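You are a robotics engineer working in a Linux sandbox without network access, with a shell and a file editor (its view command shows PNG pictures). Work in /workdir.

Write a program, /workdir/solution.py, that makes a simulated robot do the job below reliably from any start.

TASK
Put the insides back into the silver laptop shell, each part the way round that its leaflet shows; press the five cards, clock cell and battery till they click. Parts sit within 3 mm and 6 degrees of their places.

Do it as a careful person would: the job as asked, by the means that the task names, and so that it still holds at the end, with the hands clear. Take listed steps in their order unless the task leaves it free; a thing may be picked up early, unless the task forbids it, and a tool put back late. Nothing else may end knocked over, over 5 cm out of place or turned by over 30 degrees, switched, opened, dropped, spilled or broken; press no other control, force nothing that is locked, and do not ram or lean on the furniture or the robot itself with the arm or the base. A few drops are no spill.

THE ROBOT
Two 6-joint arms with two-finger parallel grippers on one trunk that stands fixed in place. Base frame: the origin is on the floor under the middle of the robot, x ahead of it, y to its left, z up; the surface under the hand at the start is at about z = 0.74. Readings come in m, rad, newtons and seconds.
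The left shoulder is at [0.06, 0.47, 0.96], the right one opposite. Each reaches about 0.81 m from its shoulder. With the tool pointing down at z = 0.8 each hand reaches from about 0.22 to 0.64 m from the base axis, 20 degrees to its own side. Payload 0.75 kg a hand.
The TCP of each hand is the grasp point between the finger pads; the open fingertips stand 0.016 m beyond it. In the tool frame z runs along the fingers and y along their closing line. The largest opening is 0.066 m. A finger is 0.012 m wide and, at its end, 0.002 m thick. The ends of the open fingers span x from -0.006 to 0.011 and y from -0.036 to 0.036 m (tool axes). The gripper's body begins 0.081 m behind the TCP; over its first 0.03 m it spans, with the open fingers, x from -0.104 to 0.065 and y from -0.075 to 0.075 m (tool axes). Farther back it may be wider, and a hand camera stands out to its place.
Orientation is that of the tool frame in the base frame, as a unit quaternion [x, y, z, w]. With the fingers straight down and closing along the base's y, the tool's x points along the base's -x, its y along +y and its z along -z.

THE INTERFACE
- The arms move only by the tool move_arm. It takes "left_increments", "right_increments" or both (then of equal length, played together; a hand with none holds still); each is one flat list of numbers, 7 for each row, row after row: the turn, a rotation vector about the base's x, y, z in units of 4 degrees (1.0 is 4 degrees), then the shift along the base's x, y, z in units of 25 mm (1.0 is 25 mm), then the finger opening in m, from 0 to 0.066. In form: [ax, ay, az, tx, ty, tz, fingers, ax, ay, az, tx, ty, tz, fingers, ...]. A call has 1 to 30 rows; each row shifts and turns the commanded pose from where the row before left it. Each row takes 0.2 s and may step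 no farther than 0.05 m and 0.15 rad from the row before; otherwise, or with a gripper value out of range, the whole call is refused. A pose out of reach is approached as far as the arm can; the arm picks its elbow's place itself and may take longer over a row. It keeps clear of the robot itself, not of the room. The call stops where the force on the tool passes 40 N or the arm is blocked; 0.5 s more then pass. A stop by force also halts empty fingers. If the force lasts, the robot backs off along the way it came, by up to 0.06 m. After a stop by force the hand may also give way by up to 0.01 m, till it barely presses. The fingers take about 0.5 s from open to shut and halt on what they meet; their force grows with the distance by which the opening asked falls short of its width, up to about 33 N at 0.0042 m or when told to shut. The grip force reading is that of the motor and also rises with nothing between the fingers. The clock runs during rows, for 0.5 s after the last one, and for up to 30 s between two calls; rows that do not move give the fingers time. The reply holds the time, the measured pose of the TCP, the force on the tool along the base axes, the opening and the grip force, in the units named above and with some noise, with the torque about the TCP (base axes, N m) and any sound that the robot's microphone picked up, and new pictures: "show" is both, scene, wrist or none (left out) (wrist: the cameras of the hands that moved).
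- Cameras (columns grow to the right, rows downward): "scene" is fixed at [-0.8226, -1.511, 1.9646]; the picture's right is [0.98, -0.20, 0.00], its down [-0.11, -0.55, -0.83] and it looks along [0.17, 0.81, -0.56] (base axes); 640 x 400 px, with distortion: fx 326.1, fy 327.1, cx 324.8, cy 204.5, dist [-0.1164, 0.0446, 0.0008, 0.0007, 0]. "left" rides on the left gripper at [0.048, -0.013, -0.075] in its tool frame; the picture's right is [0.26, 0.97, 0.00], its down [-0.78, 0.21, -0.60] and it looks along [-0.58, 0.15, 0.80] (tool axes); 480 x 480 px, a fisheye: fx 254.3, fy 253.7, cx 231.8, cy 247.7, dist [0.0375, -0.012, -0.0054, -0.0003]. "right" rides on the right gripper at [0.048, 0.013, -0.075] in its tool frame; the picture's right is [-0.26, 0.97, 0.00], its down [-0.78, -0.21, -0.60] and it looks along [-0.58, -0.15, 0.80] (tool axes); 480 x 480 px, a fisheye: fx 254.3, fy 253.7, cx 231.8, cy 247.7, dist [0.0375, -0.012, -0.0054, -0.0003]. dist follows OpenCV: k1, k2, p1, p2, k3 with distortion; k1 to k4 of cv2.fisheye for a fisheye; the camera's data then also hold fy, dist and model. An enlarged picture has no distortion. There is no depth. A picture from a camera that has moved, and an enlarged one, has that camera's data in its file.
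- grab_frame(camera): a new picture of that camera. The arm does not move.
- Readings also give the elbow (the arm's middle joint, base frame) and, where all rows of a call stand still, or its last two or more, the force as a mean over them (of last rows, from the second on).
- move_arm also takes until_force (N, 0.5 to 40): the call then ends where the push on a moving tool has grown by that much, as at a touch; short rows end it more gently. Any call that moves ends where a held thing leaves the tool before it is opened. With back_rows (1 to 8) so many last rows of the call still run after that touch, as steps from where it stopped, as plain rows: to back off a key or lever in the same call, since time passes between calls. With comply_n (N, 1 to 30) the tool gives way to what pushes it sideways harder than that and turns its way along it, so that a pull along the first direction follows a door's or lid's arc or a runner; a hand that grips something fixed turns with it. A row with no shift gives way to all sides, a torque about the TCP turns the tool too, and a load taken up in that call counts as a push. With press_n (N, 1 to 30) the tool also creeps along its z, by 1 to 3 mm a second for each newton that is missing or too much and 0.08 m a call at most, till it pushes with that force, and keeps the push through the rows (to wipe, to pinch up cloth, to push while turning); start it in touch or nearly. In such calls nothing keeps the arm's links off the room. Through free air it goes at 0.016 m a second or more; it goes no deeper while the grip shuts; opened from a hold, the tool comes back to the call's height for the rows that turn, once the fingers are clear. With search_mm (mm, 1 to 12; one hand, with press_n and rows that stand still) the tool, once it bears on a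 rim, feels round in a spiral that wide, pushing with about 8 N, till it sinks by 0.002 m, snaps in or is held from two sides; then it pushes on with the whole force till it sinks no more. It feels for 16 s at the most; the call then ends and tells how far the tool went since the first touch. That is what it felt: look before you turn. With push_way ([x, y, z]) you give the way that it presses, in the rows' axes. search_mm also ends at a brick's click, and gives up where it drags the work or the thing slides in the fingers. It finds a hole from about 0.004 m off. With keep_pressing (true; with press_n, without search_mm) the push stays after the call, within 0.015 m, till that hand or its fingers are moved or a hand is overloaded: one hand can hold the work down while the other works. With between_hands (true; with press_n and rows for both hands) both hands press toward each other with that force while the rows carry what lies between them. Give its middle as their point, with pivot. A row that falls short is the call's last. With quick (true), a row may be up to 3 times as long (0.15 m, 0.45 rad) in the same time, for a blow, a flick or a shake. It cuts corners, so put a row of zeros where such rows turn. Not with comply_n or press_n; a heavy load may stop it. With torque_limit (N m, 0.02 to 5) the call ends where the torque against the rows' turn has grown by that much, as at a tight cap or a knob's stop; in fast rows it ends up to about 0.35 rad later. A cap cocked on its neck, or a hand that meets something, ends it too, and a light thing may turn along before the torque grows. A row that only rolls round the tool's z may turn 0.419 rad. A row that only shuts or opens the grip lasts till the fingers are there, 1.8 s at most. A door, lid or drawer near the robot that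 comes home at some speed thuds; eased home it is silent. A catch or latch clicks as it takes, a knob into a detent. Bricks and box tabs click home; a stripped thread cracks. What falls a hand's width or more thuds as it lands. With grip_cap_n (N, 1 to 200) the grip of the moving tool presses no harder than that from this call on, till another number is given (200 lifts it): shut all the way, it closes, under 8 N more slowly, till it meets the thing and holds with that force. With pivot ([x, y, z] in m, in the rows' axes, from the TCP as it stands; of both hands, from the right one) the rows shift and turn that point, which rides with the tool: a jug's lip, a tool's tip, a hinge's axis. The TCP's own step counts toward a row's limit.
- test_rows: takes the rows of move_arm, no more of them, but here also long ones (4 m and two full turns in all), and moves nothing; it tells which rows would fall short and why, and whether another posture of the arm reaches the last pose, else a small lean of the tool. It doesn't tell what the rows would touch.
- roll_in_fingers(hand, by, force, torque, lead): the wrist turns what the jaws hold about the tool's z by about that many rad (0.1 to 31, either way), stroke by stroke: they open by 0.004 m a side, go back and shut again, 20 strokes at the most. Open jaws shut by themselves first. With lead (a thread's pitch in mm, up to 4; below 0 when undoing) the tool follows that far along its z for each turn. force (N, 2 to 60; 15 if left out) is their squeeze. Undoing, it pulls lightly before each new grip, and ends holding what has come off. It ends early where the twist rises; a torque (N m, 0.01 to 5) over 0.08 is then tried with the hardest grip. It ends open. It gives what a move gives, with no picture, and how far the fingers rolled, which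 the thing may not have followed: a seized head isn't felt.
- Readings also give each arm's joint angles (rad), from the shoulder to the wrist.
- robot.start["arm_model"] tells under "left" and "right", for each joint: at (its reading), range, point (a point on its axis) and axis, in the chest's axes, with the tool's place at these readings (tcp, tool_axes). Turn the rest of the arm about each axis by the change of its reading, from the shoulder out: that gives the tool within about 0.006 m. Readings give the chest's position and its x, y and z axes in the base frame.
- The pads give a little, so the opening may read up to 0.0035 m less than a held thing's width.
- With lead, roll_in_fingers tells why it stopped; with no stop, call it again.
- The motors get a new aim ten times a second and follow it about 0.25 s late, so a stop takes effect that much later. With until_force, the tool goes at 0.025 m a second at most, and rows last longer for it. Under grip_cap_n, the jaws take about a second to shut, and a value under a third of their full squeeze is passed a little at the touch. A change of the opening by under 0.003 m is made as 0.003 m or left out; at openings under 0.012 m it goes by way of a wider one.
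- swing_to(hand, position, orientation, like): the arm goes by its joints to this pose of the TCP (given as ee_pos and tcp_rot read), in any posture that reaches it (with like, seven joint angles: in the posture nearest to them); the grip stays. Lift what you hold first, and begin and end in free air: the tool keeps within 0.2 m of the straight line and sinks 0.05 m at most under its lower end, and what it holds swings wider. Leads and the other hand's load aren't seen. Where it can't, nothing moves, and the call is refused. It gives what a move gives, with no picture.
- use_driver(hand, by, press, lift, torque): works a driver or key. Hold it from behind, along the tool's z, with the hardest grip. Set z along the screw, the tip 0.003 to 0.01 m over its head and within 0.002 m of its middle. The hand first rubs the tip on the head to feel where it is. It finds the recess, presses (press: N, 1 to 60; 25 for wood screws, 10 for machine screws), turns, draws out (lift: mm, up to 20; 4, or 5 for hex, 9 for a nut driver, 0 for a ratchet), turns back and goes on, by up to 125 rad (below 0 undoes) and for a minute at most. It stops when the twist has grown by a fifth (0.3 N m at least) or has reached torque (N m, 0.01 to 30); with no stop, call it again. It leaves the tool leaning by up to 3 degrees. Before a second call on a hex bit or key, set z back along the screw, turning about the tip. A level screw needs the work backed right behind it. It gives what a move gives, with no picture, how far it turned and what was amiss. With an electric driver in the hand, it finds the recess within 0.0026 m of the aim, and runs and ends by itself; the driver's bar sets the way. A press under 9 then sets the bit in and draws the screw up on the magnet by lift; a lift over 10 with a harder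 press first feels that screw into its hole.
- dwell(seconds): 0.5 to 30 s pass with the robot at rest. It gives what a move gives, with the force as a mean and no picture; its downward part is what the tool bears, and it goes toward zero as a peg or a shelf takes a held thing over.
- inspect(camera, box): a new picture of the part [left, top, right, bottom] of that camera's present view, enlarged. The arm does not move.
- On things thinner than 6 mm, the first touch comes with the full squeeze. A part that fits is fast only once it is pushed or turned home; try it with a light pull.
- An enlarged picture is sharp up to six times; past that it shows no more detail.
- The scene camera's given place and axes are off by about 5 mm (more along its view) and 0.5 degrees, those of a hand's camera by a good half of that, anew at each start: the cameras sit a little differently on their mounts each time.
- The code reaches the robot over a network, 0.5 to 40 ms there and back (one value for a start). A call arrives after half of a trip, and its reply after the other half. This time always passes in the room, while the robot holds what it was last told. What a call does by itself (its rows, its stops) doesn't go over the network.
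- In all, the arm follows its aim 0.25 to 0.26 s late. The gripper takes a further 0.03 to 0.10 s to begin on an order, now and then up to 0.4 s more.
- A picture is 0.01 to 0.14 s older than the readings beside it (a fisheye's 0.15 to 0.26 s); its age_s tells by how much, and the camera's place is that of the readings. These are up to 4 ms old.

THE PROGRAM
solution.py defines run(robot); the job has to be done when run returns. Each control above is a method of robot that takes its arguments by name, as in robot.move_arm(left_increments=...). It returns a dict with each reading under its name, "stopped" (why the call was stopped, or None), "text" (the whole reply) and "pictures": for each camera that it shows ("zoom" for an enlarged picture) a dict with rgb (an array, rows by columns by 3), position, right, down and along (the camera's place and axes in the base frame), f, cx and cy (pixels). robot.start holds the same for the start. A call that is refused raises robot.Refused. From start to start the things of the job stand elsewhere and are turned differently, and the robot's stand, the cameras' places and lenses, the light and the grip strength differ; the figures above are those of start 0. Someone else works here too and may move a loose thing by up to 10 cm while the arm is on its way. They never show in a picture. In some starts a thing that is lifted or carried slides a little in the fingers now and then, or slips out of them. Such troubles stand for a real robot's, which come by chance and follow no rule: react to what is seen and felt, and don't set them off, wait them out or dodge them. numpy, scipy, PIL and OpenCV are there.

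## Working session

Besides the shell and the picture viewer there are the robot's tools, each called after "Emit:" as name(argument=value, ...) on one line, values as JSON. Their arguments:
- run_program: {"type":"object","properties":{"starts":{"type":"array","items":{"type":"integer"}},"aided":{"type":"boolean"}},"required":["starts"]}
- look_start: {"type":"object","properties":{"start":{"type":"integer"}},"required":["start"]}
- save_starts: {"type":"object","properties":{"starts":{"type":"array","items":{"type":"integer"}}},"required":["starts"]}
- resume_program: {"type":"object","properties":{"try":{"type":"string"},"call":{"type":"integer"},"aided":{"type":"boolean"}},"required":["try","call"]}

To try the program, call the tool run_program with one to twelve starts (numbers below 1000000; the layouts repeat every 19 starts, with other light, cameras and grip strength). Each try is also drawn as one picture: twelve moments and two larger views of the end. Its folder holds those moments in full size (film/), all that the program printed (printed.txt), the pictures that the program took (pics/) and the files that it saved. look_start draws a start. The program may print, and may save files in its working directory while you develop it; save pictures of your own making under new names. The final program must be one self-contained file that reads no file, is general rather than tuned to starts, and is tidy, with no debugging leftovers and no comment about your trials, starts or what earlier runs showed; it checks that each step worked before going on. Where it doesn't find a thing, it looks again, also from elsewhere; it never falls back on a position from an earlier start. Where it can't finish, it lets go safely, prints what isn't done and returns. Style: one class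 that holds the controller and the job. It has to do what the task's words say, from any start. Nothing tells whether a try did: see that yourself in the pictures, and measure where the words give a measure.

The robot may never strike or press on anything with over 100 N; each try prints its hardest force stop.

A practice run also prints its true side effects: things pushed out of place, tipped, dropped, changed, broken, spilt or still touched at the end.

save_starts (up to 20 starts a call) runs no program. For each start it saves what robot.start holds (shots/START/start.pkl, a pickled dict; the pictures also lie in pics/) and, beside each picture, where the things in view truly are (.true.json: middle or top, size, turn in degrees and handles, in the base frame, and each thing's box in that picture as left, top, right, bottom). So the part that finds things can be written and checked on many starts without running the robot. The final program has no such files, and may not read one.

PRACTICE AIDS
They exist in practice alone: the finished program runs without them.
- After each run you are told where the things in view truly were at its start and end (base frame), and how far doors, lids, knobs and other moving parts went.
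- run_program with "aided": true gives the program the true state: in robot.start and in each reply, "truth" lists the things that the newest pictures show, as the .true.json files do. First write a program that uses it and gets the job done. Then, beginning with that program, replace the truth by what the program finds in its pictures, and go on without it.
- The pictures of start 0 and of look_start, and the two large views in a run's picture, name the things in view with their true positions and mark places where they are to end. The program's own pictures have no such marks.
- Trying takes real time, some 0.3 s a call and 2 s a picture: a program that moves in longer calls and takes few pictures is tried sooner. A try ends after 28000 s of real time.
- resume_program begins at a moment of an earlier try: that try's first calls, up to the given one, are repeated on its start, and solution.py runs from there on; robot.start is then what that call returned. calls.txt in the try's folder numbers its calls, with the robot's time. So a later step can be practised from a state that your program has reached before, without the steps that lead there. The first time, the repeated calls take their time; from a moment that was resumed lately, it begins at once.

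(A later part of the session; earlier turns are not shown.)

Emit:
run_program(starts=[228,229,230,231,232,233,234,235,236,237,238,239])

```text
start 228: the program ran to its end; ended at 2693 s after 1428 calls; force stops 0; side effects: none; picture: runs/070_start228/film.png
truly, at the start (base frame, m): silver laptop shell middle [0.413, 0.029, 0.749], turned 96.0 degrees; blue main board middle [0.376, 0.353, 0.748], turned -89.0 degrees; black blower middle [0.321, 0.521, 0.745], turned -95.0 degrees; disk caddy middle [0.444, 0.5, 0.745], turned -87.0 degrees; slim disc drive middle [0.39, -0.257, 0.747], turned -90.0 degrees; card reader middle [0.283, -0.407, 0.744], turned 92.0 degrees; small port board middle [0.433, -0.375, 0.744], turned -38.0 degrees; yellow charging jack middle [0.287, -0.315, 0.747], turned -154.0 degrees; small speaker middle [0.588, 0.287, 0.746], turned -88.0 degrees; left lid hinge middle [0.673, 0.413, 0.766], turned -49.0 degrees; small speaker middle [0.616, -0.101, 0.746], turned -66.0 degrees; right lid hinge middle [0.666, 0.35, 0.766], turned 83.0 degrees; copper heat pipe middle [0.56, 0.419, 0.753], turned -86.0 degrees; dual core chip middle [0.657, -0.416, 0.755], turned 5.0 degrees; long battery block middle [0.629, 0.092, 0.749], turned -76.0 degrees; memory card middle [0.639, -0.221, 0.754], turned -85.0 degrees
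truly, at the end (base frame, m): silver laptop shell middle [0.413, 0.029, 0.749], turned 95.0 degrees; blue main board middle [0.441, 0.008, 0.756], turned 95.0 degrees; black blower middle [0.394, -0.102, 0.749], turned 95.0 degrees; disk caddy middle [0.491, -0.108, 0.749], turned 95.0 degrees; slim disc drive middle [0.401, 0.149, 0.751], turned 95.0 degrees; card reader middle [0.497, 0.128, 0.748], turned 95.0 degrees; small port board middle [0.49, 0.2, 0.748], turned 95.0 degrees; yellow charging jack middle [0.509, 0.174, 0.751], turned 95.0 degrees; small speaker middle [0.307, 0.142, 0.75], turned 95.0 degrees; left lid hinge middle [0.333, -0.14, 0.776], turned 96.0 degrees; small speaker middle [0.328, -0.102, 0.75], turned 95.0 degrees; right lid hinge middle [0.304, 0.181, 0.776], turned 94.0 degrees; copper heat pipe middle [0.392, -0.086, 0.752], turned 95.0 degrees; dual core chip middle [0.387, -0.032, 0.753], turned 96.0 degrees; long battery block middle [0.319, 0.02, 0.753], turned 95.0 degrees; memory card middle [0.477, 0.061, 0.754], turned 95.0 degrees

start 229: the program ran to its end; ended at 3738 s after 1922 calls; force stops 0; side effects: none; picture: runs/070_start229/film.png
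truly, at the start (base frame, m): silver laptop shell middle [0.458, 0.088, 0.749], turned -91.0 degrees; blue main board middle [0.364, 0.393, 0.748], turned -89.0 degrees; black blower middle [0.284, 0.584, 0.745], turned -66.0 degrees; disk caddy middle [0.399, 0.586, 0.745], turned -6.0 degrees; slim disc drive middle [0.333, -0.215, 0.747], turned -113.0 degrees; card reader middle [0.367, -0.371, 0.744], turned 65.0 degrees; small port board middle [0.279, 0.043, 0.744], turned -32.0 degrees; yellow charging jack middle [0.483, -0.424, 0.747], turned 19.0 degrees; small speaker middle [0.713, 0.453, 0.746], turned -111.0 degrees; left lid hinge middle [0.637, 0.234, 0.766], turned -125.0 degrees; small speaker middle [0.73, -0.309, 0.746], turned 174.0 degrees; right lid hinge middle [0.777, 0.435, 0.766], turned -67.0 degrees; copper heat pipe middle [0.683, 0.33, 0.743], turned 18.0 degrees; dual core chip middle [0.568, -0.368, 0.755], turned 1.0 degrees; long battery block middle [0.65, 0.07, 0.749], turned -93.0 degrees; memory card middle [0.564, -0.172, 0.754], turned -89.0 degrees
truly, at the end (base frame, m): silver laptop shell middle [0.459, 0.091, 0.749], turned -92.0 degrees; blue main board middle [0.434, 0.114, 0.756], turned -92.0 degrees; black blower middle [0.494, 0.218, 0.749], turned -92.0 degrees; disk caddy middle [0.397, 0.236, 0.749], turned -92.0 degrees; slim disc drive middle [0.457, -0.03, 0.751], turned -91.0 degrees; card reader middle [0.365, 0.002, 0.748], turned -92.0 degrees; small port board middle [0.362, -0.07, 0.748], turned -92.0 degrees; yellow charging jack middle [0.347, -0.042, 0.751], turned -92.0 degrees; small speaker middle [0.559, 0.21, 0.75], turned -92.0 degrees; left lid hinge middle [0.561, 0.249, 0.776],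 turned -93.0 degrees; small speaker middle [0.551, -0.033, 0.75], turned 88.0 degrees; right lid hinge middle [0.55, -0.072, 0.776], turned -92.0 degrees; copper heat pipe middle [0.495, 0.201, 0.752], turned -92.0 degrees; dual core chip middle [0.492, 0.147, 0.753], turned -92.0 degrees; long battery block middle [0.68, 0.056, 0.749], turned -90.0 degrees; memory card middle [0.48, 0.063, 0.754], turned -92.0 degrees
Not done: the battery (there is no way to bring it to its place).

start 230: the program ran to its end; ended at 2713 s after 1475 calls; force stops 0; side effects: none; picture: runs/070_start230/film.png
truly, at the start (base frame, m): silver laptop shell middle [0.376, -0.015, 0.749], turned 88.0 degrees; blue main board middle [0.374, 0.28, 0.748], turned -85.0 degrees; black blower middle [0.281, 0.459, 0.745], turned 2.0 degrees; disk caddy middle [0.378, 0.445, 0.745], turned 168.0 degrees; slim disc drive middle [0.312, -0.323, 0.747], turned 19.0 degrees; card reader middle [0.355, -0.457, 0.744], turned 45.0 degrees; small port board middle [0.713, -0.355, 0.744], turned 32.0 degrees; yellow charging jack middle [0.421, -0.291, 0.747], turned 164.0 degrees; small speaker middle [0.716, 0.337, 0.746], turned -43.0 degrees; left lid hinge middle [0.568, 0.165, 0.766], turned 79.0 degrees; small speaker middle [0.728, -0.267, 0.746], turned 179.0 degrees; right lid hinge middle [0.631, 0.091, 0.766], turned 82.0 degrees; copper heat pipe middle [0.55, 0.312, 0.753], turned -95.0 degrees; dual core chip middle [0.585, -0.461, 0.755], turned 1.0 degrees; long battery block middle [0.613, -0.073, 0.749], turned 119.0 degrees; memory card middle [0.583, -0.265, 0.754], turned -89.0 degrees
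truly, at the end (base frame, m): silver laptop shell middle [0.377, -0.009, 0.749], turned 87.0 degrees; blue main board middle [0.402, -0.033, 0.756], turned 87.0 degrees; black blower middle [0.338, -0.136, 0.749], turned 87.0 degrees; disk caddy middle [0.436, -0.156, 0.749], turned 87.0 degrees; slim disc drive middle [0.381, 0.112, 0.751], turned 87.0 degrees; card reader middle [0.473, 0.078, 0.748], turned 87.0 degrees; yellow charging jack middle [0.492, 0.121, 0.751], turned 87.0 degrees; small speaker middle [0.287, 0.117, 0.75], turned 87.0 degrees; left lid hinge middle [0.274, -0.165, 0.776], turned 87.0 degrees; small speaker middle [0.275, -0.126, 0.75], turned -93.0 degrees; right lid hinge middle [0.29, 0.156, 0.776], turned 87.0 degrees; copper heat pipe middle [0.341, -0.119, 0.752], turned 88.0 degrees; dual core chip middle [0.343, -0.066, 0.753], turned 87.0 degrees; long battery block middle [0.282, -0.004, 0.753], turned 87.0 degrees; memory card middle [0.445, 0.014, 0.754], turned 87.0 degrees; memory card middle [0.357, 0.019, 0.754], turned 87.0 degrees

start 231: the program ran to its end; ended at 2153 s after 1175 calls; force stops 0; side effects: none; picture: runs/070_start231/film.png
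truly, at the start (base frame, m): silver laptop shell middle [0.363, 0.001, 0.749], turned -93.0 degrees; blue main board middle [0.299, 0.289, 0.748], turned -90.0 degrees; black blower middle [0.259, 0.488, 0.745], turned -36.0 degrees; disk caddy middle [0.384, 0.432, 0.745], turned -99.0 degrees; slim disc drive middle [0.294, -0.334, 0.747], turned -104.0 degrees; card reader middle [0.273, -0.478, 0.744], turned 129.0 degrees; small port board middle [0.638, -0.456, 0.744], turned 59.0 degrees; yellow charging jack middle [0.307, -0.228, 0.747], turned -102.0 degrees; small speaker middle [0.654, 0.263, 0.746], turned 102.0 degrees; left lid hinge middle [0.563, 0.481, 0.766], turned 0.0 degrees; small speaker middle [0.535, -0.172, 0.746], turned -170.0 degrees; right lid hinge middle [0.688, 0.348, 0.766], turned -163.0 degrees; copper heat pipe middle [0.489, 0.28, 0.746], turned -97.0 degrees; dual core chip middle [0.531, -0.464, 0.755], turned -2.0 degrees; long battery block middle [0.558, 0.025, 0.749], turned -79.0 degrees; memory card middle [0.538, -0.268, 0.754], turned -92.0 degrees
truly, at the end (base frame, m): silver laptop shell middle [0.365, 0.001, 0.749], turned -94.0 degrees; blue main board middle [0.341, 0.025, 0.756], turned -94.0 degrees; black blower middle [0.404, 0.127, 0.749], turned -93.0 degrees; disk caddy middle [0.308, 0.148, 0.749], turned -94.0 degrees; slim disc drive middle [0.359, -0.12, 0.751], turned -94.0 degrees; card reader middle [0.267, -0.085, 0.748], turned -94.0 degrees; small port board middle [0.263, -0.157, 0.748], turned -94.0 degrees; yellow charging jack middle [0.248, -0.128, 0.751], turned -94.0 degrees; small speaker middle [0.468, 0.117, 0.75], turned 86.0 degrees; left lid hinge middle [0.471, 0.155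, 0.776], turned -94.0 degrees; small speaker middle [0.453, -0.127, 0.75], turned 86.0 degrees; right lid hinge middle [0.449, -0.166, 0.776], turned -94.0 degrees; copper heat pipe middle [0.404, 0.11, 0.752], turned -94.0 degrees; dual core chip middle [0.4, 0.056, 0.753], turned -94.0 degrees; long battery block middle [0.459, -0.005, 0.753], turned -94.0 degrees; memory card middle [0.385, -0.028, 0.754], turned -93.0 degrees

start 232: the program ran to its end; ended at 2647 s after 1435 calls; force stops 0; side effects: none; picture: runs/070_start232/film.png
truly, at the start (base frame, m): silver laptop shell middle [0.372, 0.053, 0.749], turned -86.0 degrees; blue main board middle [0.327, 0.34, 0.748], turned -88.0 degrees; black blower middle [0.228, 0.514, 0.745], turned 88.0 degrees; disk caddy middle [0.333, 0.489, 0.745], turned -39.0 degrees; slim disc drive middle [0.292, -0.242, 0.747], turned 158.0 degrees; card reader middle [0.296, -0.39, 0.744], turned -55.0 degrees; small port board middle [0.214, -0.365, 0.744], turned 109.0 degrees; yellow charging jack middle [0.497, -0.45, 0.747], turned -163.0 degrees; small speaker middle [0.587, 0.279, 0.746], turned -63.0 degrees; left lid hinge middle [0.502, 0.562, 0.766], turned -170.0 degrees; small speaker middle [0.664, -0.336, 0.746], turned -178.0 degrees; right lid hinge middle [0.577, 0.181, 0.766], turned 161.0 degrees; copper heat pipe middle [0.631, 0.397, 0.746], turned 12.0 degrees; dual core chip middle [0.547, -0.38, 0.755], turned 1.0 degrees; long battery block middle [0.579, 0.021, 0.749], turned 104.0 degrees; memory card middle [0.542, -0.184, 0.754], turned -89.0 degrees
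truly, at the end (base frame, m): silver laptop shell middle [0.371, 0.054, 0.749], turned -86.0 degrees; blue main board middle [0.345, 0.074, 0.756], turned -86.0 degrees; black blower middle [0.394, 0.183, 0.749], turned -86.0 degrees; disk caddy middle [0.296, 0.192, 0.749], turned -86.0 degrees; slim disc drive middle [0.381, -0.067, 0.751], turned -86.0 degrees; card reader middle [0.286, -0.044, 0.748], turned -86.0 degrees; small port board middle [0.29, -0.116, 0.748], turned -86.0 degrees; yellow charging jack middle [0.273, -0.09, 0.751], turned -86.0 degrees; small speaker middle [0.459, 0.181, 0.75], turned -86.0 degrees; left lid hinge middle [0.457, 0.221, 0.776], turned -87.0 degrees; small speaker middle [0.475, -0.062, 0.75], turned 94.0 degrees; right lid hinge middle [0.478, -0.101, 0.776], turned -86.0 degrees; copper heat pipe middle [0.396, 0.166, 0.752], turned -86.0 degrees; long battery block middle [0.466, 0.06, 0.753], turned -86.0 degrees; memory card middle [0.396, 0.028, 0.754], turned -87.0 degrees; memory card middle [0.308, 0.022, 0.754], turned -86.0 degrees

start 233: the program ran to its end; ended at 2968 s after 1581 calls; force stops 1, the hardest at 55 N; side effects: none; picture: runs/070_start233/film.png
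truly, at the start (base frame, m): silver laptop shell middle [0.421, -0.001, 0.749], turned -92.0 degrees; blue main board middle [0.39, 0.292, 0.748], turned -84.0 degrees; black blower middle [0.3, 0.489, 0.745], turned -53.0 degrees; disk caddy middle [0.425, 0.437, 0.745], turned -86.0 degrees; slim disc drive middle [0.322, -0.332, 0.747], turned 70.0 degrees; card reader middle [0.339, -0.49, 0.744], turned 92.0 degrees; small port board middle [0.251, -0.189, 0.744], turned -172.0 degrees; small speaker middle [0.696, 0.371, 0.746], turned 19.0 degrees; left lid hinge middle [0.643, 0.273, 0.766], turned -96.0 degrees; small speaker middle [0.635, -0.166, 0.746], turned -45.0 degrees; right lid hinge middle [0.616, 0.174, 0.766], turned 48.0 degrees; copper heat pipe middle [0.589, 0.433, 0.743], turned 124.0 degrees; dual core chip middle [0.564, -0.45, 0.755], turned 3.0 degrees; long battery block middle [0.597, -0.02, 0.749], turned -86.0 degrees; memory card middle [0.552, -0.255, 0.754], turned -87.0 degrees; memory card middle [0.556, -0.32, 0.754], turned 93.0 degrees
truly, at the end (base frame, m): silver laptop shell middle [0.422, 0.0, 0.749], turned -93.0 degrees; blue main board middle [0.398, 0.023, 0.756], turned -92.0 degrees; black blower middle [0.459, 0.127, 0.749], turned -92.0 degrees; disk caddy middle [0.362, 0.145, 0.749], turned -93.0 degrees; slim disc drive middle [0.419, -0.121, 0.751], turned -92.0 degrees; card reader middle [0.326, -0.088, 0.748], turned -93.0 degrees; small port board middle [0.323, -0.16, 0.748], turned -93.0 degrees; yellow charging jack middle [0.308, -0.132, 0.751], turned -93.0 degrees; small speaker middle [0.523, 0.118, 0.75], turned -93.0 degrees; left lid hinge middle [0.526, 0.157, 0.776], turned -93.0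 degrees; small speaker middle [0.512, -0.126, 0.75], turned -93.0 degrees; right lid hinge middle [0.511, -0.164, 0.776], turned -92.0 degrees; copper heat pipe middle [0.459, 0.11, 0.752], turned -93.0 degrees; dual core chip middle [0.457, 0.056, 0.753], turned -92.0 degrees; long battery block middle [0.517, -0.004, 0.753], turned -93.0 degrees; memory card middle [0.443, -0.028, 0.754], turned -92.0 degrees

start 234: the program ran to its end; ended at 2172 s after 1189 calls; force stops 0; side effects: none; picture: runs/070_start234/film.png
truly, at the start (base frame, m): silver laptop shell middle [0.435, -0.055, 0.749], turned -88.0 degrees; blue main board middle [0.378, 0.244, 0.748], turned -84.0 degrees; black blower middle [0.295, 0.384, 0.745], turned -96.0 degrees; disk caddy middle [0.417, 0.42, 0.745], turned -55.0 degrees; slim disc drive middle [0.352, -0.334, 0.747], turned -97.0 degrees; card reader middle [0.399, -0.53, 0.744], turned 95.0 degrees; small port board middle [0.267, -0.096, 0.744], turned 33.0 degrees; yellow charging jack middle [0.332, -0.455, 0.747], turned 85.0 degrees; left lid hinge middle [0.605, 0.128, 0.766], turned -43.0 degrees; small speaker middle [0.69, -0.283, 0.746], turned 161.0 degrees; right lid hinge middle [0.692, 0.284, 0.766], turned -176.0 degrees; copper heat pipe middle [0.619, 0.212, 0.746], turned 3.0 degrees; dual core chip middle [0.604, -0.487, 0.755], turned 8.0 degrees; long battery block middle [0.635, -0.044, 0.749], turned -94.0 degrees; memory card middle [0.575, -0.294, 0.754], turned -82.0 degrees; memory card middle [0.585, -0.358, 0.754], turned 98.0 degrees
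truly, at the end (base frame, m): silver laptop shell middle [0.435, -0.053, 0.749], turned -90.0 degrees; blue main board middle [0.41, -0.032, 0.756], turned -90.0 degrees; black blower middle [0.465, 0.074, 0.749], turned -89.0 degrees; disk caddy middle [0.367, 0.089, 0.749], turned -90.0 degrees; slim disc drive middle [0.438, -0.175, 0.751], turned -90.0 degrees; card reader middle [0.344, -0.147, 0.748], turned -90.0 degrees; small port board middle [0.344, -0.218, 0.748], turned -90.0 degrees; yellow charging jack middle [0.328, -0.191, 0.751], turned -90.0 degrees; left lid hinge middle [0.53, 0.108, 0.776], turned -89.0 degrees; small speaker middle [0.532, -0.175, 0.75], turned 91.0 degrees; right lid hinge middle [0.533, -0.213, 0.776], turned -89.0 degrees; copper heat pipe middle [0.466, 0.058, 0.752], turned -90.0 degrees; long battery block middle [0.53, -0.053, 0.753], turned -90.0 degrees; memory card middle [0.37, -0.082, 0.754], turned -90.0 degrees; memory card middle [0.458, -0.081, 0.754], turned -89.0 degrees; radio card middle [0.393, 0.01, 0.754], turned -90.0 degrees

start 235: the program ran to its end; ended at 2259 s after 1172 calls; force stops 0; side effects: none; picture: runs/070_start235/film.png
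truly, at the start (base frame, m): silver laptop shell middle [0.392, 0.04, 0.749], turned -90.0 degrees; blue main board middle [0.297, 0.33, 0.748], turned -96.0 degrees; black blower middle [0.275, 0.501, 0.745], turned 60.0 degrees; disk caddy middle [0.383, 0.51, 0.745], turned 6.0 degrees; slim disc drive middle [0.276, -0.223, 0.747], turned 1.0 degrees; card reader middle [0.349, -0.382, 0.744], turned -30.0 degrees; small port board middle [0.332, -0.456, 0.744], turned -95.0 degrees; yellow charging jack middle [0.268, -0.429, 0.747], turned 93.0 degrees; small speaker middle [0.708, 0.312, 0.746], turned 66.0 degrees; left lid hinge middle [0.649, 0.466, 0.766], turned -122.0 degrees; small speaker middle [0.625, -0.225, 0.746], turned -72.0 degrees; right lid hinge middle [0.626, 0.322, 0.766], turned 2.0 degrees; copper heat pipe middle [0.516, 0.317, 0.746], turned -72.0 degrees; dual core chip middle [0.531, -0.408, 0.755], turned 0.0 degrees; long battery block middle [0.592, -0.043, 0.749], turned 109.0 degrees; memory card middle [0.531, -0.212, 0.754], turned -90.0 degrees
truly, at the end (base frame, m): silver laptop shell middle [0.392, 0.042, 0.749], turned -91.0 degrees; blue main board middle [0.367, 0.065, 0.756], turned -91.0 degrees; black blower middle [0.427, 0.169, 0.749], turned -91.0 degrees; disk caddy middle [0.329, 0.186, 0.749], turned -91.0 degrees; slim disc drive middle [0.391, -0.079, 0.751], turned -92.0 degrees; card reader middle [0.298, -0.048, 0.748], turned -91.0 degrees; small port board middle [0.296, -0.12, 0.748], turned -91.0 degrees; yellow charging jack middle [0.281, -0.092, 0.751], turned -91.0 degrees; small speaker middle [0.491, 0.161, 0.75], turned 89.0 degrees; small speaker middle [0.485, -0.083, 0.75], turned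 -92.0 degrees; right lid hinge middle [0.485, -0.121, 0.776], turned -91.0 degrees; copper heat pipe middle [0.427, 0.152, 0.752], turned -91.0 degrees; long battery block middle [0.487, 0.04, 0.753], turned -91.0 degrees; memory card middle [0.326, 0.016, 0.754], turned -91.0 degrees; memory card middle [0.414, 0.014, 0.754], turned -92.0 degrees; storage card middle [0.425, 0.057, 0.754], turned -91.0 degrees

start 236: the program ran to its end; ended at 2304 s after 1256 calls; force stops 0; side effects: none; picture: runs/070_start236/film.png
truly, at the start (base frame, m): silver laptop shell middle [0.347, -0.016, 0.749], turned -88.0 degrees; blue main board middle [0.325, 0.313, 0.748], turned -114.0 degrees; black blower middle [0.259, 0.497, 0.745], turned -73.0 degrees; disk caddy middle [0.563, 0.51, 0.745], turned -76.0 degrees; slim disc drive middle [0.289, -0.315, 0.747], turned -93.0 degrees; card reader middle [0.221, -0.48, 0.744], turned -26.0 degrees; small port board middle [0.297, -0.494, 0.744], turned -173.0 degrees; yellow charging jack middle [0.311, -0.412, 0.747], turned 51.0 degrees; small speaker middle [0.57, -0.186, 0.746], turned -22.0 degrees; small speaker middle [0.692, -0.396, 0.746], turned -83.0 degrees; right lid hinge middle [0.716, 0.351, 0.766], turned 36.0 degrees; copper heat pipe middle [0.571, 0.258, 0.745], turned -164.0 degrees; dual core chip middle [0.528, -0.47, 0.755], turned 3.0 degrees; long battery block middle [0.585, 0.025, 0.749], turned -75.0 degrees; memory card middle [0.517, -0.275, 0.754], turned -87.0 degrees; memory card middle [0.52, -0.339, 0.754], turned 93.0 degrees
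truly, at the end (base frame, m): silver laptop shell middle [0.348, -0.013, 0.749], turned -89.0 degrees; blue main board middle [0.322, 0.008, 0.756], turned -89.0 degrees; black blower middle [0.376, 0.115, 0.749], turned -88.0 degrees; disk caddy middle [0.279, 0.127, 0.749], turned -89.0 degrees; slim disc drive middle [0.353, -0.135, 0.751], turned -88.0 degrees; card reader middle [0.259, -0.108, 0.748], turned -89.0 degrees; small port board middle [0.261, -0.18, 0.748], turned -89.0 degrees; yellow charging jack middle [0.244, -0.153, 0.751], turned -89.0 degrees; small speaker middle [0.441, 0.111, 0.75], turned 92.0 degrees; left lid hinge middle [0.44, 0.15, 0.776], turned -89.0 degrees; small speaker middle [0.447, -0.133, 0.75], turned -89.0 degrees; right lid hinge middle [0.449, -0.172, 0.776], turned -89.0 degrees; copper heat pipe middle [0.377, 0.098, 0.752], turned -89.0 degrees; dual core chip middle [0.378, 0.044, 0.753], turned -89.0 degrees; long battery block middle [0.443, -0.011, 0.753], turned -89.0 degrees; memory card middle [0.37, -0.041, 0.754], turned -89.0 degrees

start 237: the program ran to its end; ended at 2921 s after 1629 calls; force stops 1, the hardest at 41 N; side effects: none; picture: runs/070_start237/film.png
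truly, at the start (base frame, m): silver laptop shell middle [0.421, 0.04, 0.749], turned -89.0 degrees; blue main board middle [0.353, 0.369, 0.748], turned -95.0 degrees; black blower middle [0.329, 0.545, 0.745], turned -86.0 degrees; disk caddy middle [0.444, 0.527, 0.745], turned 101.0 degrees; slim disc drive middle [0.316, -0.251, 0.747], turned 165.0 degrees; card reader middle [0.396, -0.404, 0.744], turned -58.0 degrees; small port board middle [0.292, -0.381, 0.744], turned -64.0 degrees; yellow charging jack middle [0.268, -0.084, 0.747], turned -32.0 degrees; small speaker middle [0.712, 0.35, 0.746], turned 12.0 degrees; left lid hinge middle [0.695, 0.496, 0.766], turned 149.0 degrees; small speaker middle [0.605, -0.086, 0.746], turned -115.0 degrees; right lid hinge middle [0.694, 0.422, 0.766], turned 77.0 degrees; copper heat pipe middle [0.586, 0.324, 0.751], turned -59.0 degrees; dual core chip middle [0.657, -0.421, 0.755], turned -6.0 degrees; long battery block middle [0.628, 0.073, 0.749], turned -88.0 degrees; memory card middle [0.677, -0.226, 0.754], turned -96.0 degrees
truly, at the end (base frame, m): silver laptop shell middle [0.423, 0.041, 0.749], turned -90.0 degrees; blue main board middle [0.398, 0.063, 0.756], turned -90.0 degrees; black blower middle [0.455, 0.169, 0.749], turned -90.0 degrees; disk caddy middle [0.357, 0.184, 0.749], turned -90.0 degrees; slim disc drive middle [0.425, -0.08, 0.751], turned -90.0 degrees; card reader middle [0.332, -0.051, 0.748], turned -90.0 degrees; small port board middle [0.332, -0.123, 0.748], turned -90.0 degrees; yellow charging jack middle [0.316, -0.096, 0.751], turned -90.0 degrees; small speaker middle [0.519, 0.163, 0.75], turned 90.0 degrees; left lid hinge middle [0.52, 0.202, 0.776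], turned -90.0 degrees; small speaker middle [0.52, -0.081, 0.75], turned 90.0 degrees; right lid hinge middle [0.52, -0.119, 0.776], turned -90.0 degrees; copper heat pipe middle [0.455, 0.152, 0.752], turned -90.0 degrees; long battery block middle [0.518, 0.041, 0.753], turned -90.0 degrees; memory card middle [0.357, 0.014, 0.754], turned -90.0 degrees; memory card middle [0.445, 0.014, 0.754], turned -90.0 degrees

start 238: the program ran to its end; ended at 2482 s after 1400 calls; force stops 0; side effects: none; picture: runs/070_start238/film.png
truly, at the start (base frame, m): silver laptop shell middle [0.323, 0.045, 0.749], turned -95.0 degrees; blue main board middle [0.254, 0.346, 0.748], turned -86.0 degrees; black blower middle [0.209, 0.503, 0.745], turned 177.0 degrees; disk caddy middle [0.327, 0.493, 0.745], turned -87.0 degrees; slim disc drive middle [0.248, -0.274, 0.747], turned -86.0 degrees; card reader middle [0.274, -0.461, 0.744], turned 43.0 degrees; small port board middle [0.255, -0.379, 0.744], turned 66.0 degrees; yellow charging jack middle [0.205, -0.433, 0.747], turned -80.0 degrees; small speaker middle [0.568, 0.222, 0.746], turned -153.0 degrees; left lid hinge middle [0.531, 0.556, 0.766], turned -1.0 degrees; small speaker middle [0.692, -0.332, 0.746], turned -95.0 degrees; copper heat pipe middle [0.641, 0.343, 0.743], turned -164.0 degrees; dual core chip middle [0.486, -0.405, 0.755], turned 5.0 degrees; long battery block middle [0.548, 0.079, 0.749], turned -79.0 degrees; memory card middle [0.467, -0.21, 0.754], turned -85.0 degrees; memory card middle [0.473, -0.274, 0.754], turned 95.0 degrees
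truly, at the end (base frame, m): silver laptop shell middle [0.324, 0.048, 0.749], turned -96.0 degrees; blue main board middle [0.301, 0.072, 0.756], turned -96.0 degrees; black blower middle [0.368, 0.172, 0.749], turned -96.0 degrees; disk caddy middle [0.272, 0.197, 0.749], turned -96.0 degrees; slim disc drive middle [0.314, -0.073, 0.751], turned -95.0 degrees; small port board middle [0.216, -0.106, 0.748], turned -96.0 degrees; small speaker middle [0.431, 0.16, 0.75], turned -96.0 degrees; left lid hinge middle [0.436, 0.198, 0.776], turned -97.0 degrees; small speaker middle [0.407, -0.083, 0.75], turned -96.0 degrees; right lid hinge middle [0.402, -0.122, 0.776], turned -97.0 degrees; copper heat pipe middle [0.366, 0.155, 0.752], turned -96.0 degrees; dual core chip middle [0.361, 0.102, 0.753], turned -96.0 degrees; long battery block middle [0.418, 0.039, 0.753], turned -96.0 degrees; memory card middle [0.343, 0.018, 0.754], turned -96.0 degrees; memory card middle [0.255, 0.027, 0.754], turned -96.0 degrees; storage card middle [0.357, 0.06, 0.754], turned -95.0 degrees

start 239: the program ran to its end; ended at 2296 s after 1302 calls; force stops 0; side effects: none; picture: runs/070_start239/film.png
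truly, at the start (base frame, m): silver laptop shell middle [0.391, 0.138, 0.749], turned -87.0 degrees; blue main board middle [0.328, 0.422, 0.748], turned -89.0 degrees; black blower middle [0.241, 0.663, 0.745], turned -10.0 degrees; disk caddy middle [0.4, 0.599, 0.745], turned -116.0 degrees; slim disc drive middle [0.295, -0.172, 0.747], turned -94.0 degrees; card reader middle [0.238, -0.305, 0.744], turned -136.0 degrees; small port board middle [0.718, -0.253, 0.744], turned 114.0 degrees; yellow charging jack middle [0.313, -0.294, 0.747], turned -86.0 degrees; small speaker middle [0.564, 0.3, 0.746], turned -161.0 degrees; left lid hinge middle [0.67, 0.336, 0.766], turned 143.0 degrees; small speaker middle [0.607, -0.025, 0.746], turned -139.0 degrees; right lid hinge middle [0.661, 0.447, 0.766], turned -6.0 degrees; copper heat pipe middle [0.532, 0.53, 0.753], turned -89.0 degrees; dual core chip middle [0.533, -0.335, 0.755], turned 2.0 degrees; long battery block middle [0.572, 0.129, 0.749], turned -91.0 degrees; memory card middle [0.525, -0.139, 0.754], turned -88.0 degrees
truly, at the end (base frame, m): silver laptop shell middle [0.391, 0.14, 0.749], turned -88.0 degrees; blue main board middle [0.365, 0.161, 0.756], turned -88.0 degrees; black blower middle [0.418, 0.269, 0.749], turned -87.0 degrees; disk caddy middle [0.32, 0.28, 0.749], turned -88.0 degrees; slim disc drive middle [0.397, 0.019, 0.751], turned -88.0 degrees; card reader middle [0.302, 0.045, 0.748], turned -88.0 degrees; small port board middle [0.305, -0.027, 0.748], turned -88.0 degrees; small speaker middle [0.483, 0.265, 0.75], turned -88.0 degrees; left lid hinge middle [0.481, 0.304, 0.776], turned -87.0 degrees; small speaker middle [0.491, 0.021, 0.75], turned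 -88.0 degrees; right lid hinge middle [0.492, -0.018, 0.776], turned -89.0 degrees; copper heat pipe middle [0.419, 0.252, 0.752], turned -88.0 degrees; long battery block middle [0.486, 0.143, 0.753], turned -88.0 degrees; memory card middle [0.414, 0.113, 0.754], turned -88.0 degrees; memory card middle [0.326, 0.11, 0.754], turned -88.0 degrees; storage card middle [0.423, 0.156, 0.754], turned -88.0 degrees
```

```bash
cd /workdir && ls runs/070_start229 && cat runs/070_start229/printed.txt | head && ls runs/070_start229/pics | wc -l && head -5 runs/070_start229/calls.txt | cut -c1-200
```

```text
calls.txt
film
film.png
pics
printed.txt
solution.py
Not done: the battery (there is no way to bring it to its place).
1066
1 2.8 s move_arm
2 5.7 s move_arm
3 5.8 s inspect
4 11.1 s move_arm
5 11.1 s inspect
```

View /workdir/runs/070_start229/film.png

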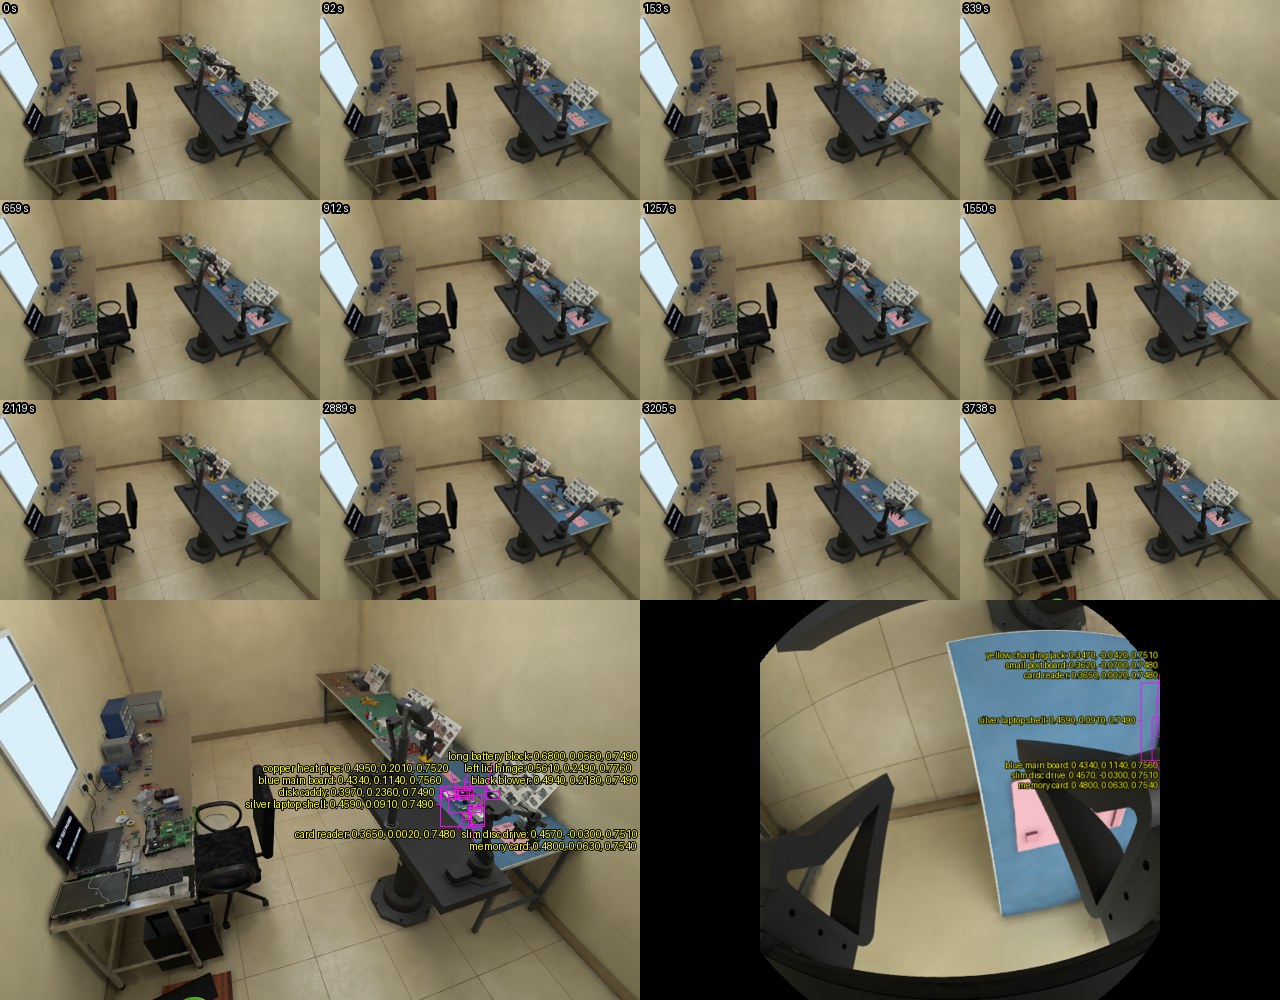

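```bash
cd /workdir && cat src/p_plan.py && sed -n 1,150p src/q_handle.py
```

```text
    # Planning which hand takes a part, how, and by way of which places.

    def strain(self, hand, tips, blind=False):
        """How awkward poses are for an arm and, unless it goes blind, its camera; infinite where they are too much."""
        above = flat(0, 0, .03) @ tips
        spare = np.minimum(leeway(self.solve(hand, tips)), leeway(self.solve(hand, above)) + .05)
        slant = np.arccos(tips[..., 2, :3] @ unit(LENS[hand]))
        cost = (.08 / np.maximum(spare, .01) + np.square(np.maximum(0, slant / DEG - 40) / 15)
                + 5 * np.square(1 - self.headroom(hand, tips)))
        return np.where((spare > .05) & (blind | (slant < 63 * DEG)) & self.allowed(hand, tips), cost, np.inf)

    def strains(self, places, options):
        """The strain by place, hand and grip."""
        tips = places[..., None, :, :] @ options.tips
        return np.stack([self.strain(hand, tips, options.rough) for hand in HANDS], -2)

    def efforts(self, part, place, options):
        """The cost by hand and grip of holding a part at a place: the strain, and the want of room for the fingers."""
        room = clearance(apply(place, options.points), self.things(part))
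        crowding = np.where(room > .1 * MM, .8 * MM / (np.maximum(room, 0) + .5 * MM), np.inf)
        return self.strains(place, options) + crowding

    def giving(self, part, home, options):
        """The cost by hand and grip of putting a part in its place. A fallen one is to be tipped over instead. That
        takes a grip that leans far back, best at the end that goes up; the jack always goes over toward its own x."""
        if part.kind not in FALLEN:
            return self.efforts(part, part.base.pose @ home, options)
        back = options.tips[:, :3, 0]
        able = (back[:, 2] > .38) & ((back[:, 0] < -.5) | (FALLEN[part.kind] != 'jack'))
        costs = 7 - 12 * back[:, 2] + 40 * (back * options.tips[:, :3, 3]).sum(1)
        return np.tile(np.where(able, costs, np.inf), (len(HANDS), 1))

    def free_places(self, part):
        """Poses where a part could be put down for a while, on the mat or on the shell's floor."""
        outside = product(np.arange(-.45, .46, .03), np.arange(-.33, .34, .03))
        spots = [(x, y, 0) for x, y in outside if abs(x) > .2 or abs(y) > .14]
        spots += product(np.arange(-.16, .17, .02), np.arange(-.093, .1, .0155), [.004])
        spots = [spot for spot, (x, y, _) in zip(spots, apply(self.shell.pose, spots))
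                 if .245 < x < .68 and cv2.pointPolygonTest(self.mat, (x, y), True) > .045]
        local = np.array([flat(*spot, yaw * DEG) for spot in spots for yaw in range(0, 360, 30)])
        places, spacing = self.shell.pose @ local, max(.008, norm(corners(part.solids)).max() / 5)
        points = apply(places, footprint(part.solids, spacing)) - UP * .02
        fittings = SimpleNamespace(solids=self.shell.solids[1:], pose=self.shell.pose)
        free = clearance(points, [fittings, *self.things(part, self.shell)]) > .007
        return places[free & ((local[:, 2, 3] > 0) | (clearance(points, [self.shell]) > .007))]

    def tow_path(self, part, place):
        return np.array([nudged(part.pose, difference(place, part.pose) * share) for share in np.linspace(.1, 1, 7)])

    def tow_places(self, part):
        """Poses that a part can be dragged to in a straight line. It keeps well away from the hinges, which would
        topple, and from the pads, which it would take along."""
        moves = product(np.arange(-.14, .03, .02), np.arange(-.24, .25, .03), range(-60, 61, 15))
        paths = np.array([self.tow_path(part, nudged(part.pose, (x, y, 0, 0, 0, yaw * DEG))) for x, y, yaw in moves])
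        points = apply(paths, footprint(part.solids, .02)) - UP * .02
        free = clearance(points, self.things(part)).min(1) > .006
        for thing in self.loose(part) + self.clutter:
            if thing.kind in ('hinge', 'pad'):
                rooms = clearance(points, [thing], .025)
                free &= rooms.min(1) >= rooms[:, 0]
        return paths[free, -1]

    def route(self, part, options, taking, away=None):
        """The cheapest next leg of a part's way: a hand, a grip, and the relay to put it down at (None for its place).
        `taking` is the cost so far by hand and grip. With `away` it is only to be put aside, far from that point."""
        rough = options.rough[0]
        aside, towed = rough or away is not None, rough and part.kind in TOWING
        thin = FALLEN.get(part.kind, part.kind) in THIN
        detour, hovering = (6, UP * 1.5 * MM) if thin else (3, 0)
        homes = [part.home @ flat(0, 0, 0, yaw * DEG) for yaw in EQUAL_TURNS.get(part.kind, [0])]
        costs = taking + np.array([self.giving(part, home, options) for home in homes]) + (np.inf if aside else 0)
        turned, hand, grip = np.unravel_index(costs.argmin(), costs.shape)
        best = SimpleNamespace(cost=costs.min(), hand=HANDS[hand], grip=grip, relay=None, home=homes[turned])

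        places = [] if best.cost < detour + 2 else self.tow_places(part) if towed else self.free_places(part)
        if away is not None:
            far = norm(places[:, :3, 3] - away) > max(ROOM, norm(part.pose[:3, 3] - away) + .1)
            places = places[far & (places[:, 2, 3] < self.table + .002)]
        if len(places):
            later = grips(part.kind)
            giving = np.min([self.giving(part, home, later) for home in homes], 0)
            giving = np.minimum(giving, 8 if aside and np.isfinite(giving).any() else np.inf) + later.costs
            hopes = np.concatenate([
                (self.strains(some, options) + taking).min((1, 2)) + (self.strains(some, later) + giving).min((1, 2))
                for some in np.array_split(places, len(places) // 40 + 1)])
            for count, index in enumerate(np.argsort(hopes)[:300]):
                if hopes[index] + detour >= best.cost or count > 20 and best.relay is not None:
                    break
                place = places[index]
                costs = taking + self.efforts(part, shifted(place, hovering), options)
                for midway in self.tow_path(part, place) if towed else ():
                    costs = costs + self.efforts(part, midway, options) / 100
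                cost = costs.min() + (self.efforts(part, place, later) + giving).min() + detour
                if cost < best.cost:
                    hand, grip = np.unravel_index(costs.argmin(), costs.shape)
                    best = SimpleNamespace(cost=cost, hand=HANDS[hand], grip=grip, relay=place)
        best.tip, best.width, best.rough, best.towed = options.tips[best.grip], options.widths[best.grip], rough, towed
        return best

    def plan(self, part, away=None):
        """How to take a part and where to, if at all. One that cannot be pinched well is first brought nearer."""
        for rough in (False, True):
            options = grips(part.kind, rough)
            taking = self.efforts(part, part.pose, options) + options.costs
            for tip in part.shunned:
                apart = np.square(options.tips - tip).sum(1)
                taking += 2.5 * np.exp(-apart.sum(1) / .2) + np.exp(-apart[:, 3] / .01 ** 2)
            keep = np.flatnonzero(np.isfinite(taking).any(0))
            if len(keep):
                options = SimpleNamespace(**{key: values[keep] for key, values in vars(options).items()})
                leg = self.route(part, options, taking[:, keep], away)
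                if np.isfinite(leg.cost):
                    return leg
        return None

    # Taking parts and putting them down.

    def pinch(self, hand, part):
        """Shuts the fingers with the squeeze that suits a part; gives their gap."""
        self.play(hand, [], opening=0, wait=1, grip_cap_n=HANDLING[part.kind].squeeze)
        return self.reading[hand + '_finger_gap']

    def approach(self, part, leg):
        """Brings the open fingers down round a part, after a last look at it; gives their opening."""
        hand = leg.hand
        gaps = np.minimum(leg.width + MM * np.array([14, 10, 7, 5, 3.5]), WIDEST)
        points = apply(part.pose @ leg.tip, np.array([gripper(gap) for gap in gaps])) + UP * 2 * MM
        roomiest = gaps[clearance(points, self.things(part), 1.5 * MM).argmax()]
        opening = AROUND_PLATE if part.lying else max(roomiest, .012)
        depth = min(corners(part.solids)[:, 2].max() - leg.tip[2, 3], .014)
        self.travel(hand, shifted(part.pose @ leg.tip, UP * (depth + .014)), opening=opening, wait=3)

        views = self.masked([self.snapshot(hand, self.middle(part), self.span(part))], part)
        found = refit(part.solids, part.pose, views, doubts(part.kind, .003, .002, .02, .04))
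        if found.quality > (.35 if part.lying else .5):
            self.update(part, found.pose)
        elif not (leg.rough or part.placed or self.may_have_fallen(part)):
            raise RuntimeError('it has moved')

        goal = part.pose @ leg.tip
        touch = self.hover(hand, shifted(goal, UP * max(depth + .003, .006)))
        grounded = part.kind in (*CARDS, *FALLEN) and part.pose[2, 3] < self.table + PEDESTAL - 3 * MM
        stop = -2.5 * MM * min(2, part.misses + grounded)
        height = self.lower(hand, goal, stop, depth if opening < leg.width + .006 else -2 * MM, touch)
        if not stop - MM < height < 2.5 * MM:
            self.hop(hand, goal, 3 * MM)
            self.lower(hand, goal, stop, -2 * MM, touch)
        return opening

    def pick(self, part, leg):
        """Pinches a part, and checks by the fingers' gap that it is between them."""
        opening = self.approach(part, leg)
        gap = self.pinch(leg.hand, part)
        least = min(pinch[3] for pinch in PINCHES[part.kind]) * MM if leg.rough else leg.width
        if not max(.002, least - .008) < gap < leg.width + .005:
            part.misses += 1
            self.release(leg.hand, opening)
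            raise RuntimeError('the fingers missed it')
        place = inverse(self.tip(leg.hand)) @ part.pose
        place[1, 3] = inverse(leg.tip)[1, 3]
        self.held[leg.hand] = SimpleNamespace(part=part, place=place, width=min(leg.width, gap + .0035), seen=False)
        part.misses, part.placed = 0, False

    def measure_hold(self, hand, again=False):
        """Looks how the held part lies in the fingers. Once that is known, it can only have slid between the pads."""
        hold, tip, error = self.held[hand], self.tip(hand), .002 if again else .003
        part, guess = hold.part, tip @ hold.place
        view = self.snapshot(hand, self.middle(part, guess), self.span(part))
        solids, trust = part.solids, 1
        if part.kind == 'hinge':
            view, solids, trust = hide(view, bodies(solids[3:], guess)), solids[:3], np.array([1, 1, .3, .3, .3, .3])
        doubt = np.array(doubts(part.kind, error, error, .08, .08))
        if again:
            closing = np.square(hold.place[1, :3])
            least = .3 * MM * np.repeat([1, 2 / self.span(part)], 3)
            doubt = doubt * np.sqrt(np.abs(np.r_[1 - closing, closing])) + least

        found = (fit if part.lying else refit)(solids, guess, [view], doubt * trust, 2 * error)
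        if found.quality < .7 and not part.lying:
            score = 1.2 * merit(found)
            for tilt in (0, .1, -.1, .2, -.2):
                slid = fit(solids, tip @ pose(UP * 2 * MM, turn([0, tilt, 0])) @ hold.place, [view], doubt, 2 * error)
                if slid.quality > .55 and merit(slid) > score:
                    found, score = slid, merit(slid)
        change = difference(found.pose, guess)
        if found.quality > (.33 if norm(change[:3]) < 2.5 * MM and norm(change[3:]) < 5 * DEG else .45):
            hold.place, hold.seen = inverse(tip) @ found.pose, True
        elif not part.lying:
            raise RuntimeError('it is not in the fingers as it should be')

    def lose(self, hand):
        """Notes that the held part has fallen, to be sought under the hand."""
        hold, self.held[hand] = self.held[hand], None
        place = self.tip(hand) @ hold.place
        hold.part.pose = flat(*place[:2, 3], self.surface(place[:3, 3], hold.part), yaw_of(place))
        self.dropped.add(hold.part.kind)
        raise RuntimeError('it slipped out of the fingers')

    def release(self, hand, opening=None):
        """Opens the fingers a little and draws them up. A plate on edge is first left to settle between them."""
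        hold, self.held[hand] = self.held[hand], None
        if hold:
            hold.part.pose = self.tip(hand) @ hold.place
        self.play(hand, [], opening=opening or max(hold.width + .0035, .012), wait=2, grip_cap_n=200)
        if hold and hold.part.lying:
            self.play(hand, [], wait=3)
            self.play(hand, [], opening=AROUND_PLATE, wait=3)
        tip = self.tip(hand)
        self.move(hand, shifted(tip, UP * .006), pace=.002)
        self.move(hand, self.raised(hand, self.tip(hand), tip[2, 3] + .03), pace=.01)

    def over(self, hand, place, height):
        """The pose of the fingertips with the held part some way above a place."""
        return shifted(place @ inverse(self.held[hand].place), UP * height)

    def put_down(self, hand, place):
        hold, height = self.held[hand], .016
        self.travel(hand, self.over(hand, place, .026), wait=3)
        if hold.seen:
            with suppress(RuntimeError):
                self.measure_hold(hand, again=True)
                height = .005
        touch = self.hover(hand, self.over(hand, place, height))
        self.lower(hand, place, -.01, 0, touch)
        self.release(hand)
        if hold.part.lying:
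            hold.part.pose = flat(*hold.part.pose[:2, 3], place[2, 3], yaw_of(hold.part.pose))

    def tip_over(self, hand):
        """Turns the held part on toward its proper side and lets go of it as low as the hand can get over free mat."""
        part, width, start = self.held[hand].part, self.held[hand].width, self.tip(hand)
        turned = pose(rotation=tool_axes(0, (76 if 'jack' in part.kind else 112) * DEG - np.arcsin(start[2, 0])))
        turned[2, 3] = max(.013 - apply(turned, BODY)[:, 2].min(), .003 - self.bulk(hand, turned)[:, 2].min())
        places = self.free_places(part)
        places = places[places[:, 2, 3] < self.table + .002]
        tips = places @ turned
        rooms = clearance(places[:, None, :3, 3] - UP * .1, self.things(), self.span(part) / 2 + .02)
        costs = self.strain(hand, flat(0, 0, .01) @ tips, True) + 5 * norm((tips - start)[:, :3, 3]) - 150 * rooms
        for best in np.argsort(costs)[:np.isfinite(costs).sum()]:
            if clearance(self.bulk(hand, tips[best]), self.things()) > .008:
                break
        else:
            raise RuntimeError('there is no room to turn it over')
        self.travel(hand, shifted(tips[best], UP * .008))
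        self.move(hand, tips[best], pace=.002, wait=2)
        self.release(hand, width + .014)
        part.pose = flat(*part.pose[:2, 3], self.table, yaw_of(places[best]))

    # Putting parts into their places.

    def dab(self, hand, goal, height, touch):
        """As long as the held part rests on a rim, sets it down again on a widening spiral. Gives its last height."""
        hold, top = self.held[hand], height
        handling, overhang = HANDLING[hold.part.kind], -apply(inverse(hold.place), gripper(hold.width))[:, 2].min()
        depth = handling.rim - handling.drop
        for count in range(1, 13):
            if height < max(handling.drop + .35 * depth, overhang + .9 * MM, top - .7 * depth):
                break
            spot = shifted(goal, .3 * MM * np.sqrt(count) * np.array([np.cos(2.4 * count), np.sin(2.4 * count), 0]))
            self.hop(hand, spot, 3.5 * MM)
            top, height = max(top, height), self.lower(hand, spot, -.004, height, touch)
        return height

    def rub(self, hand, goal):
```

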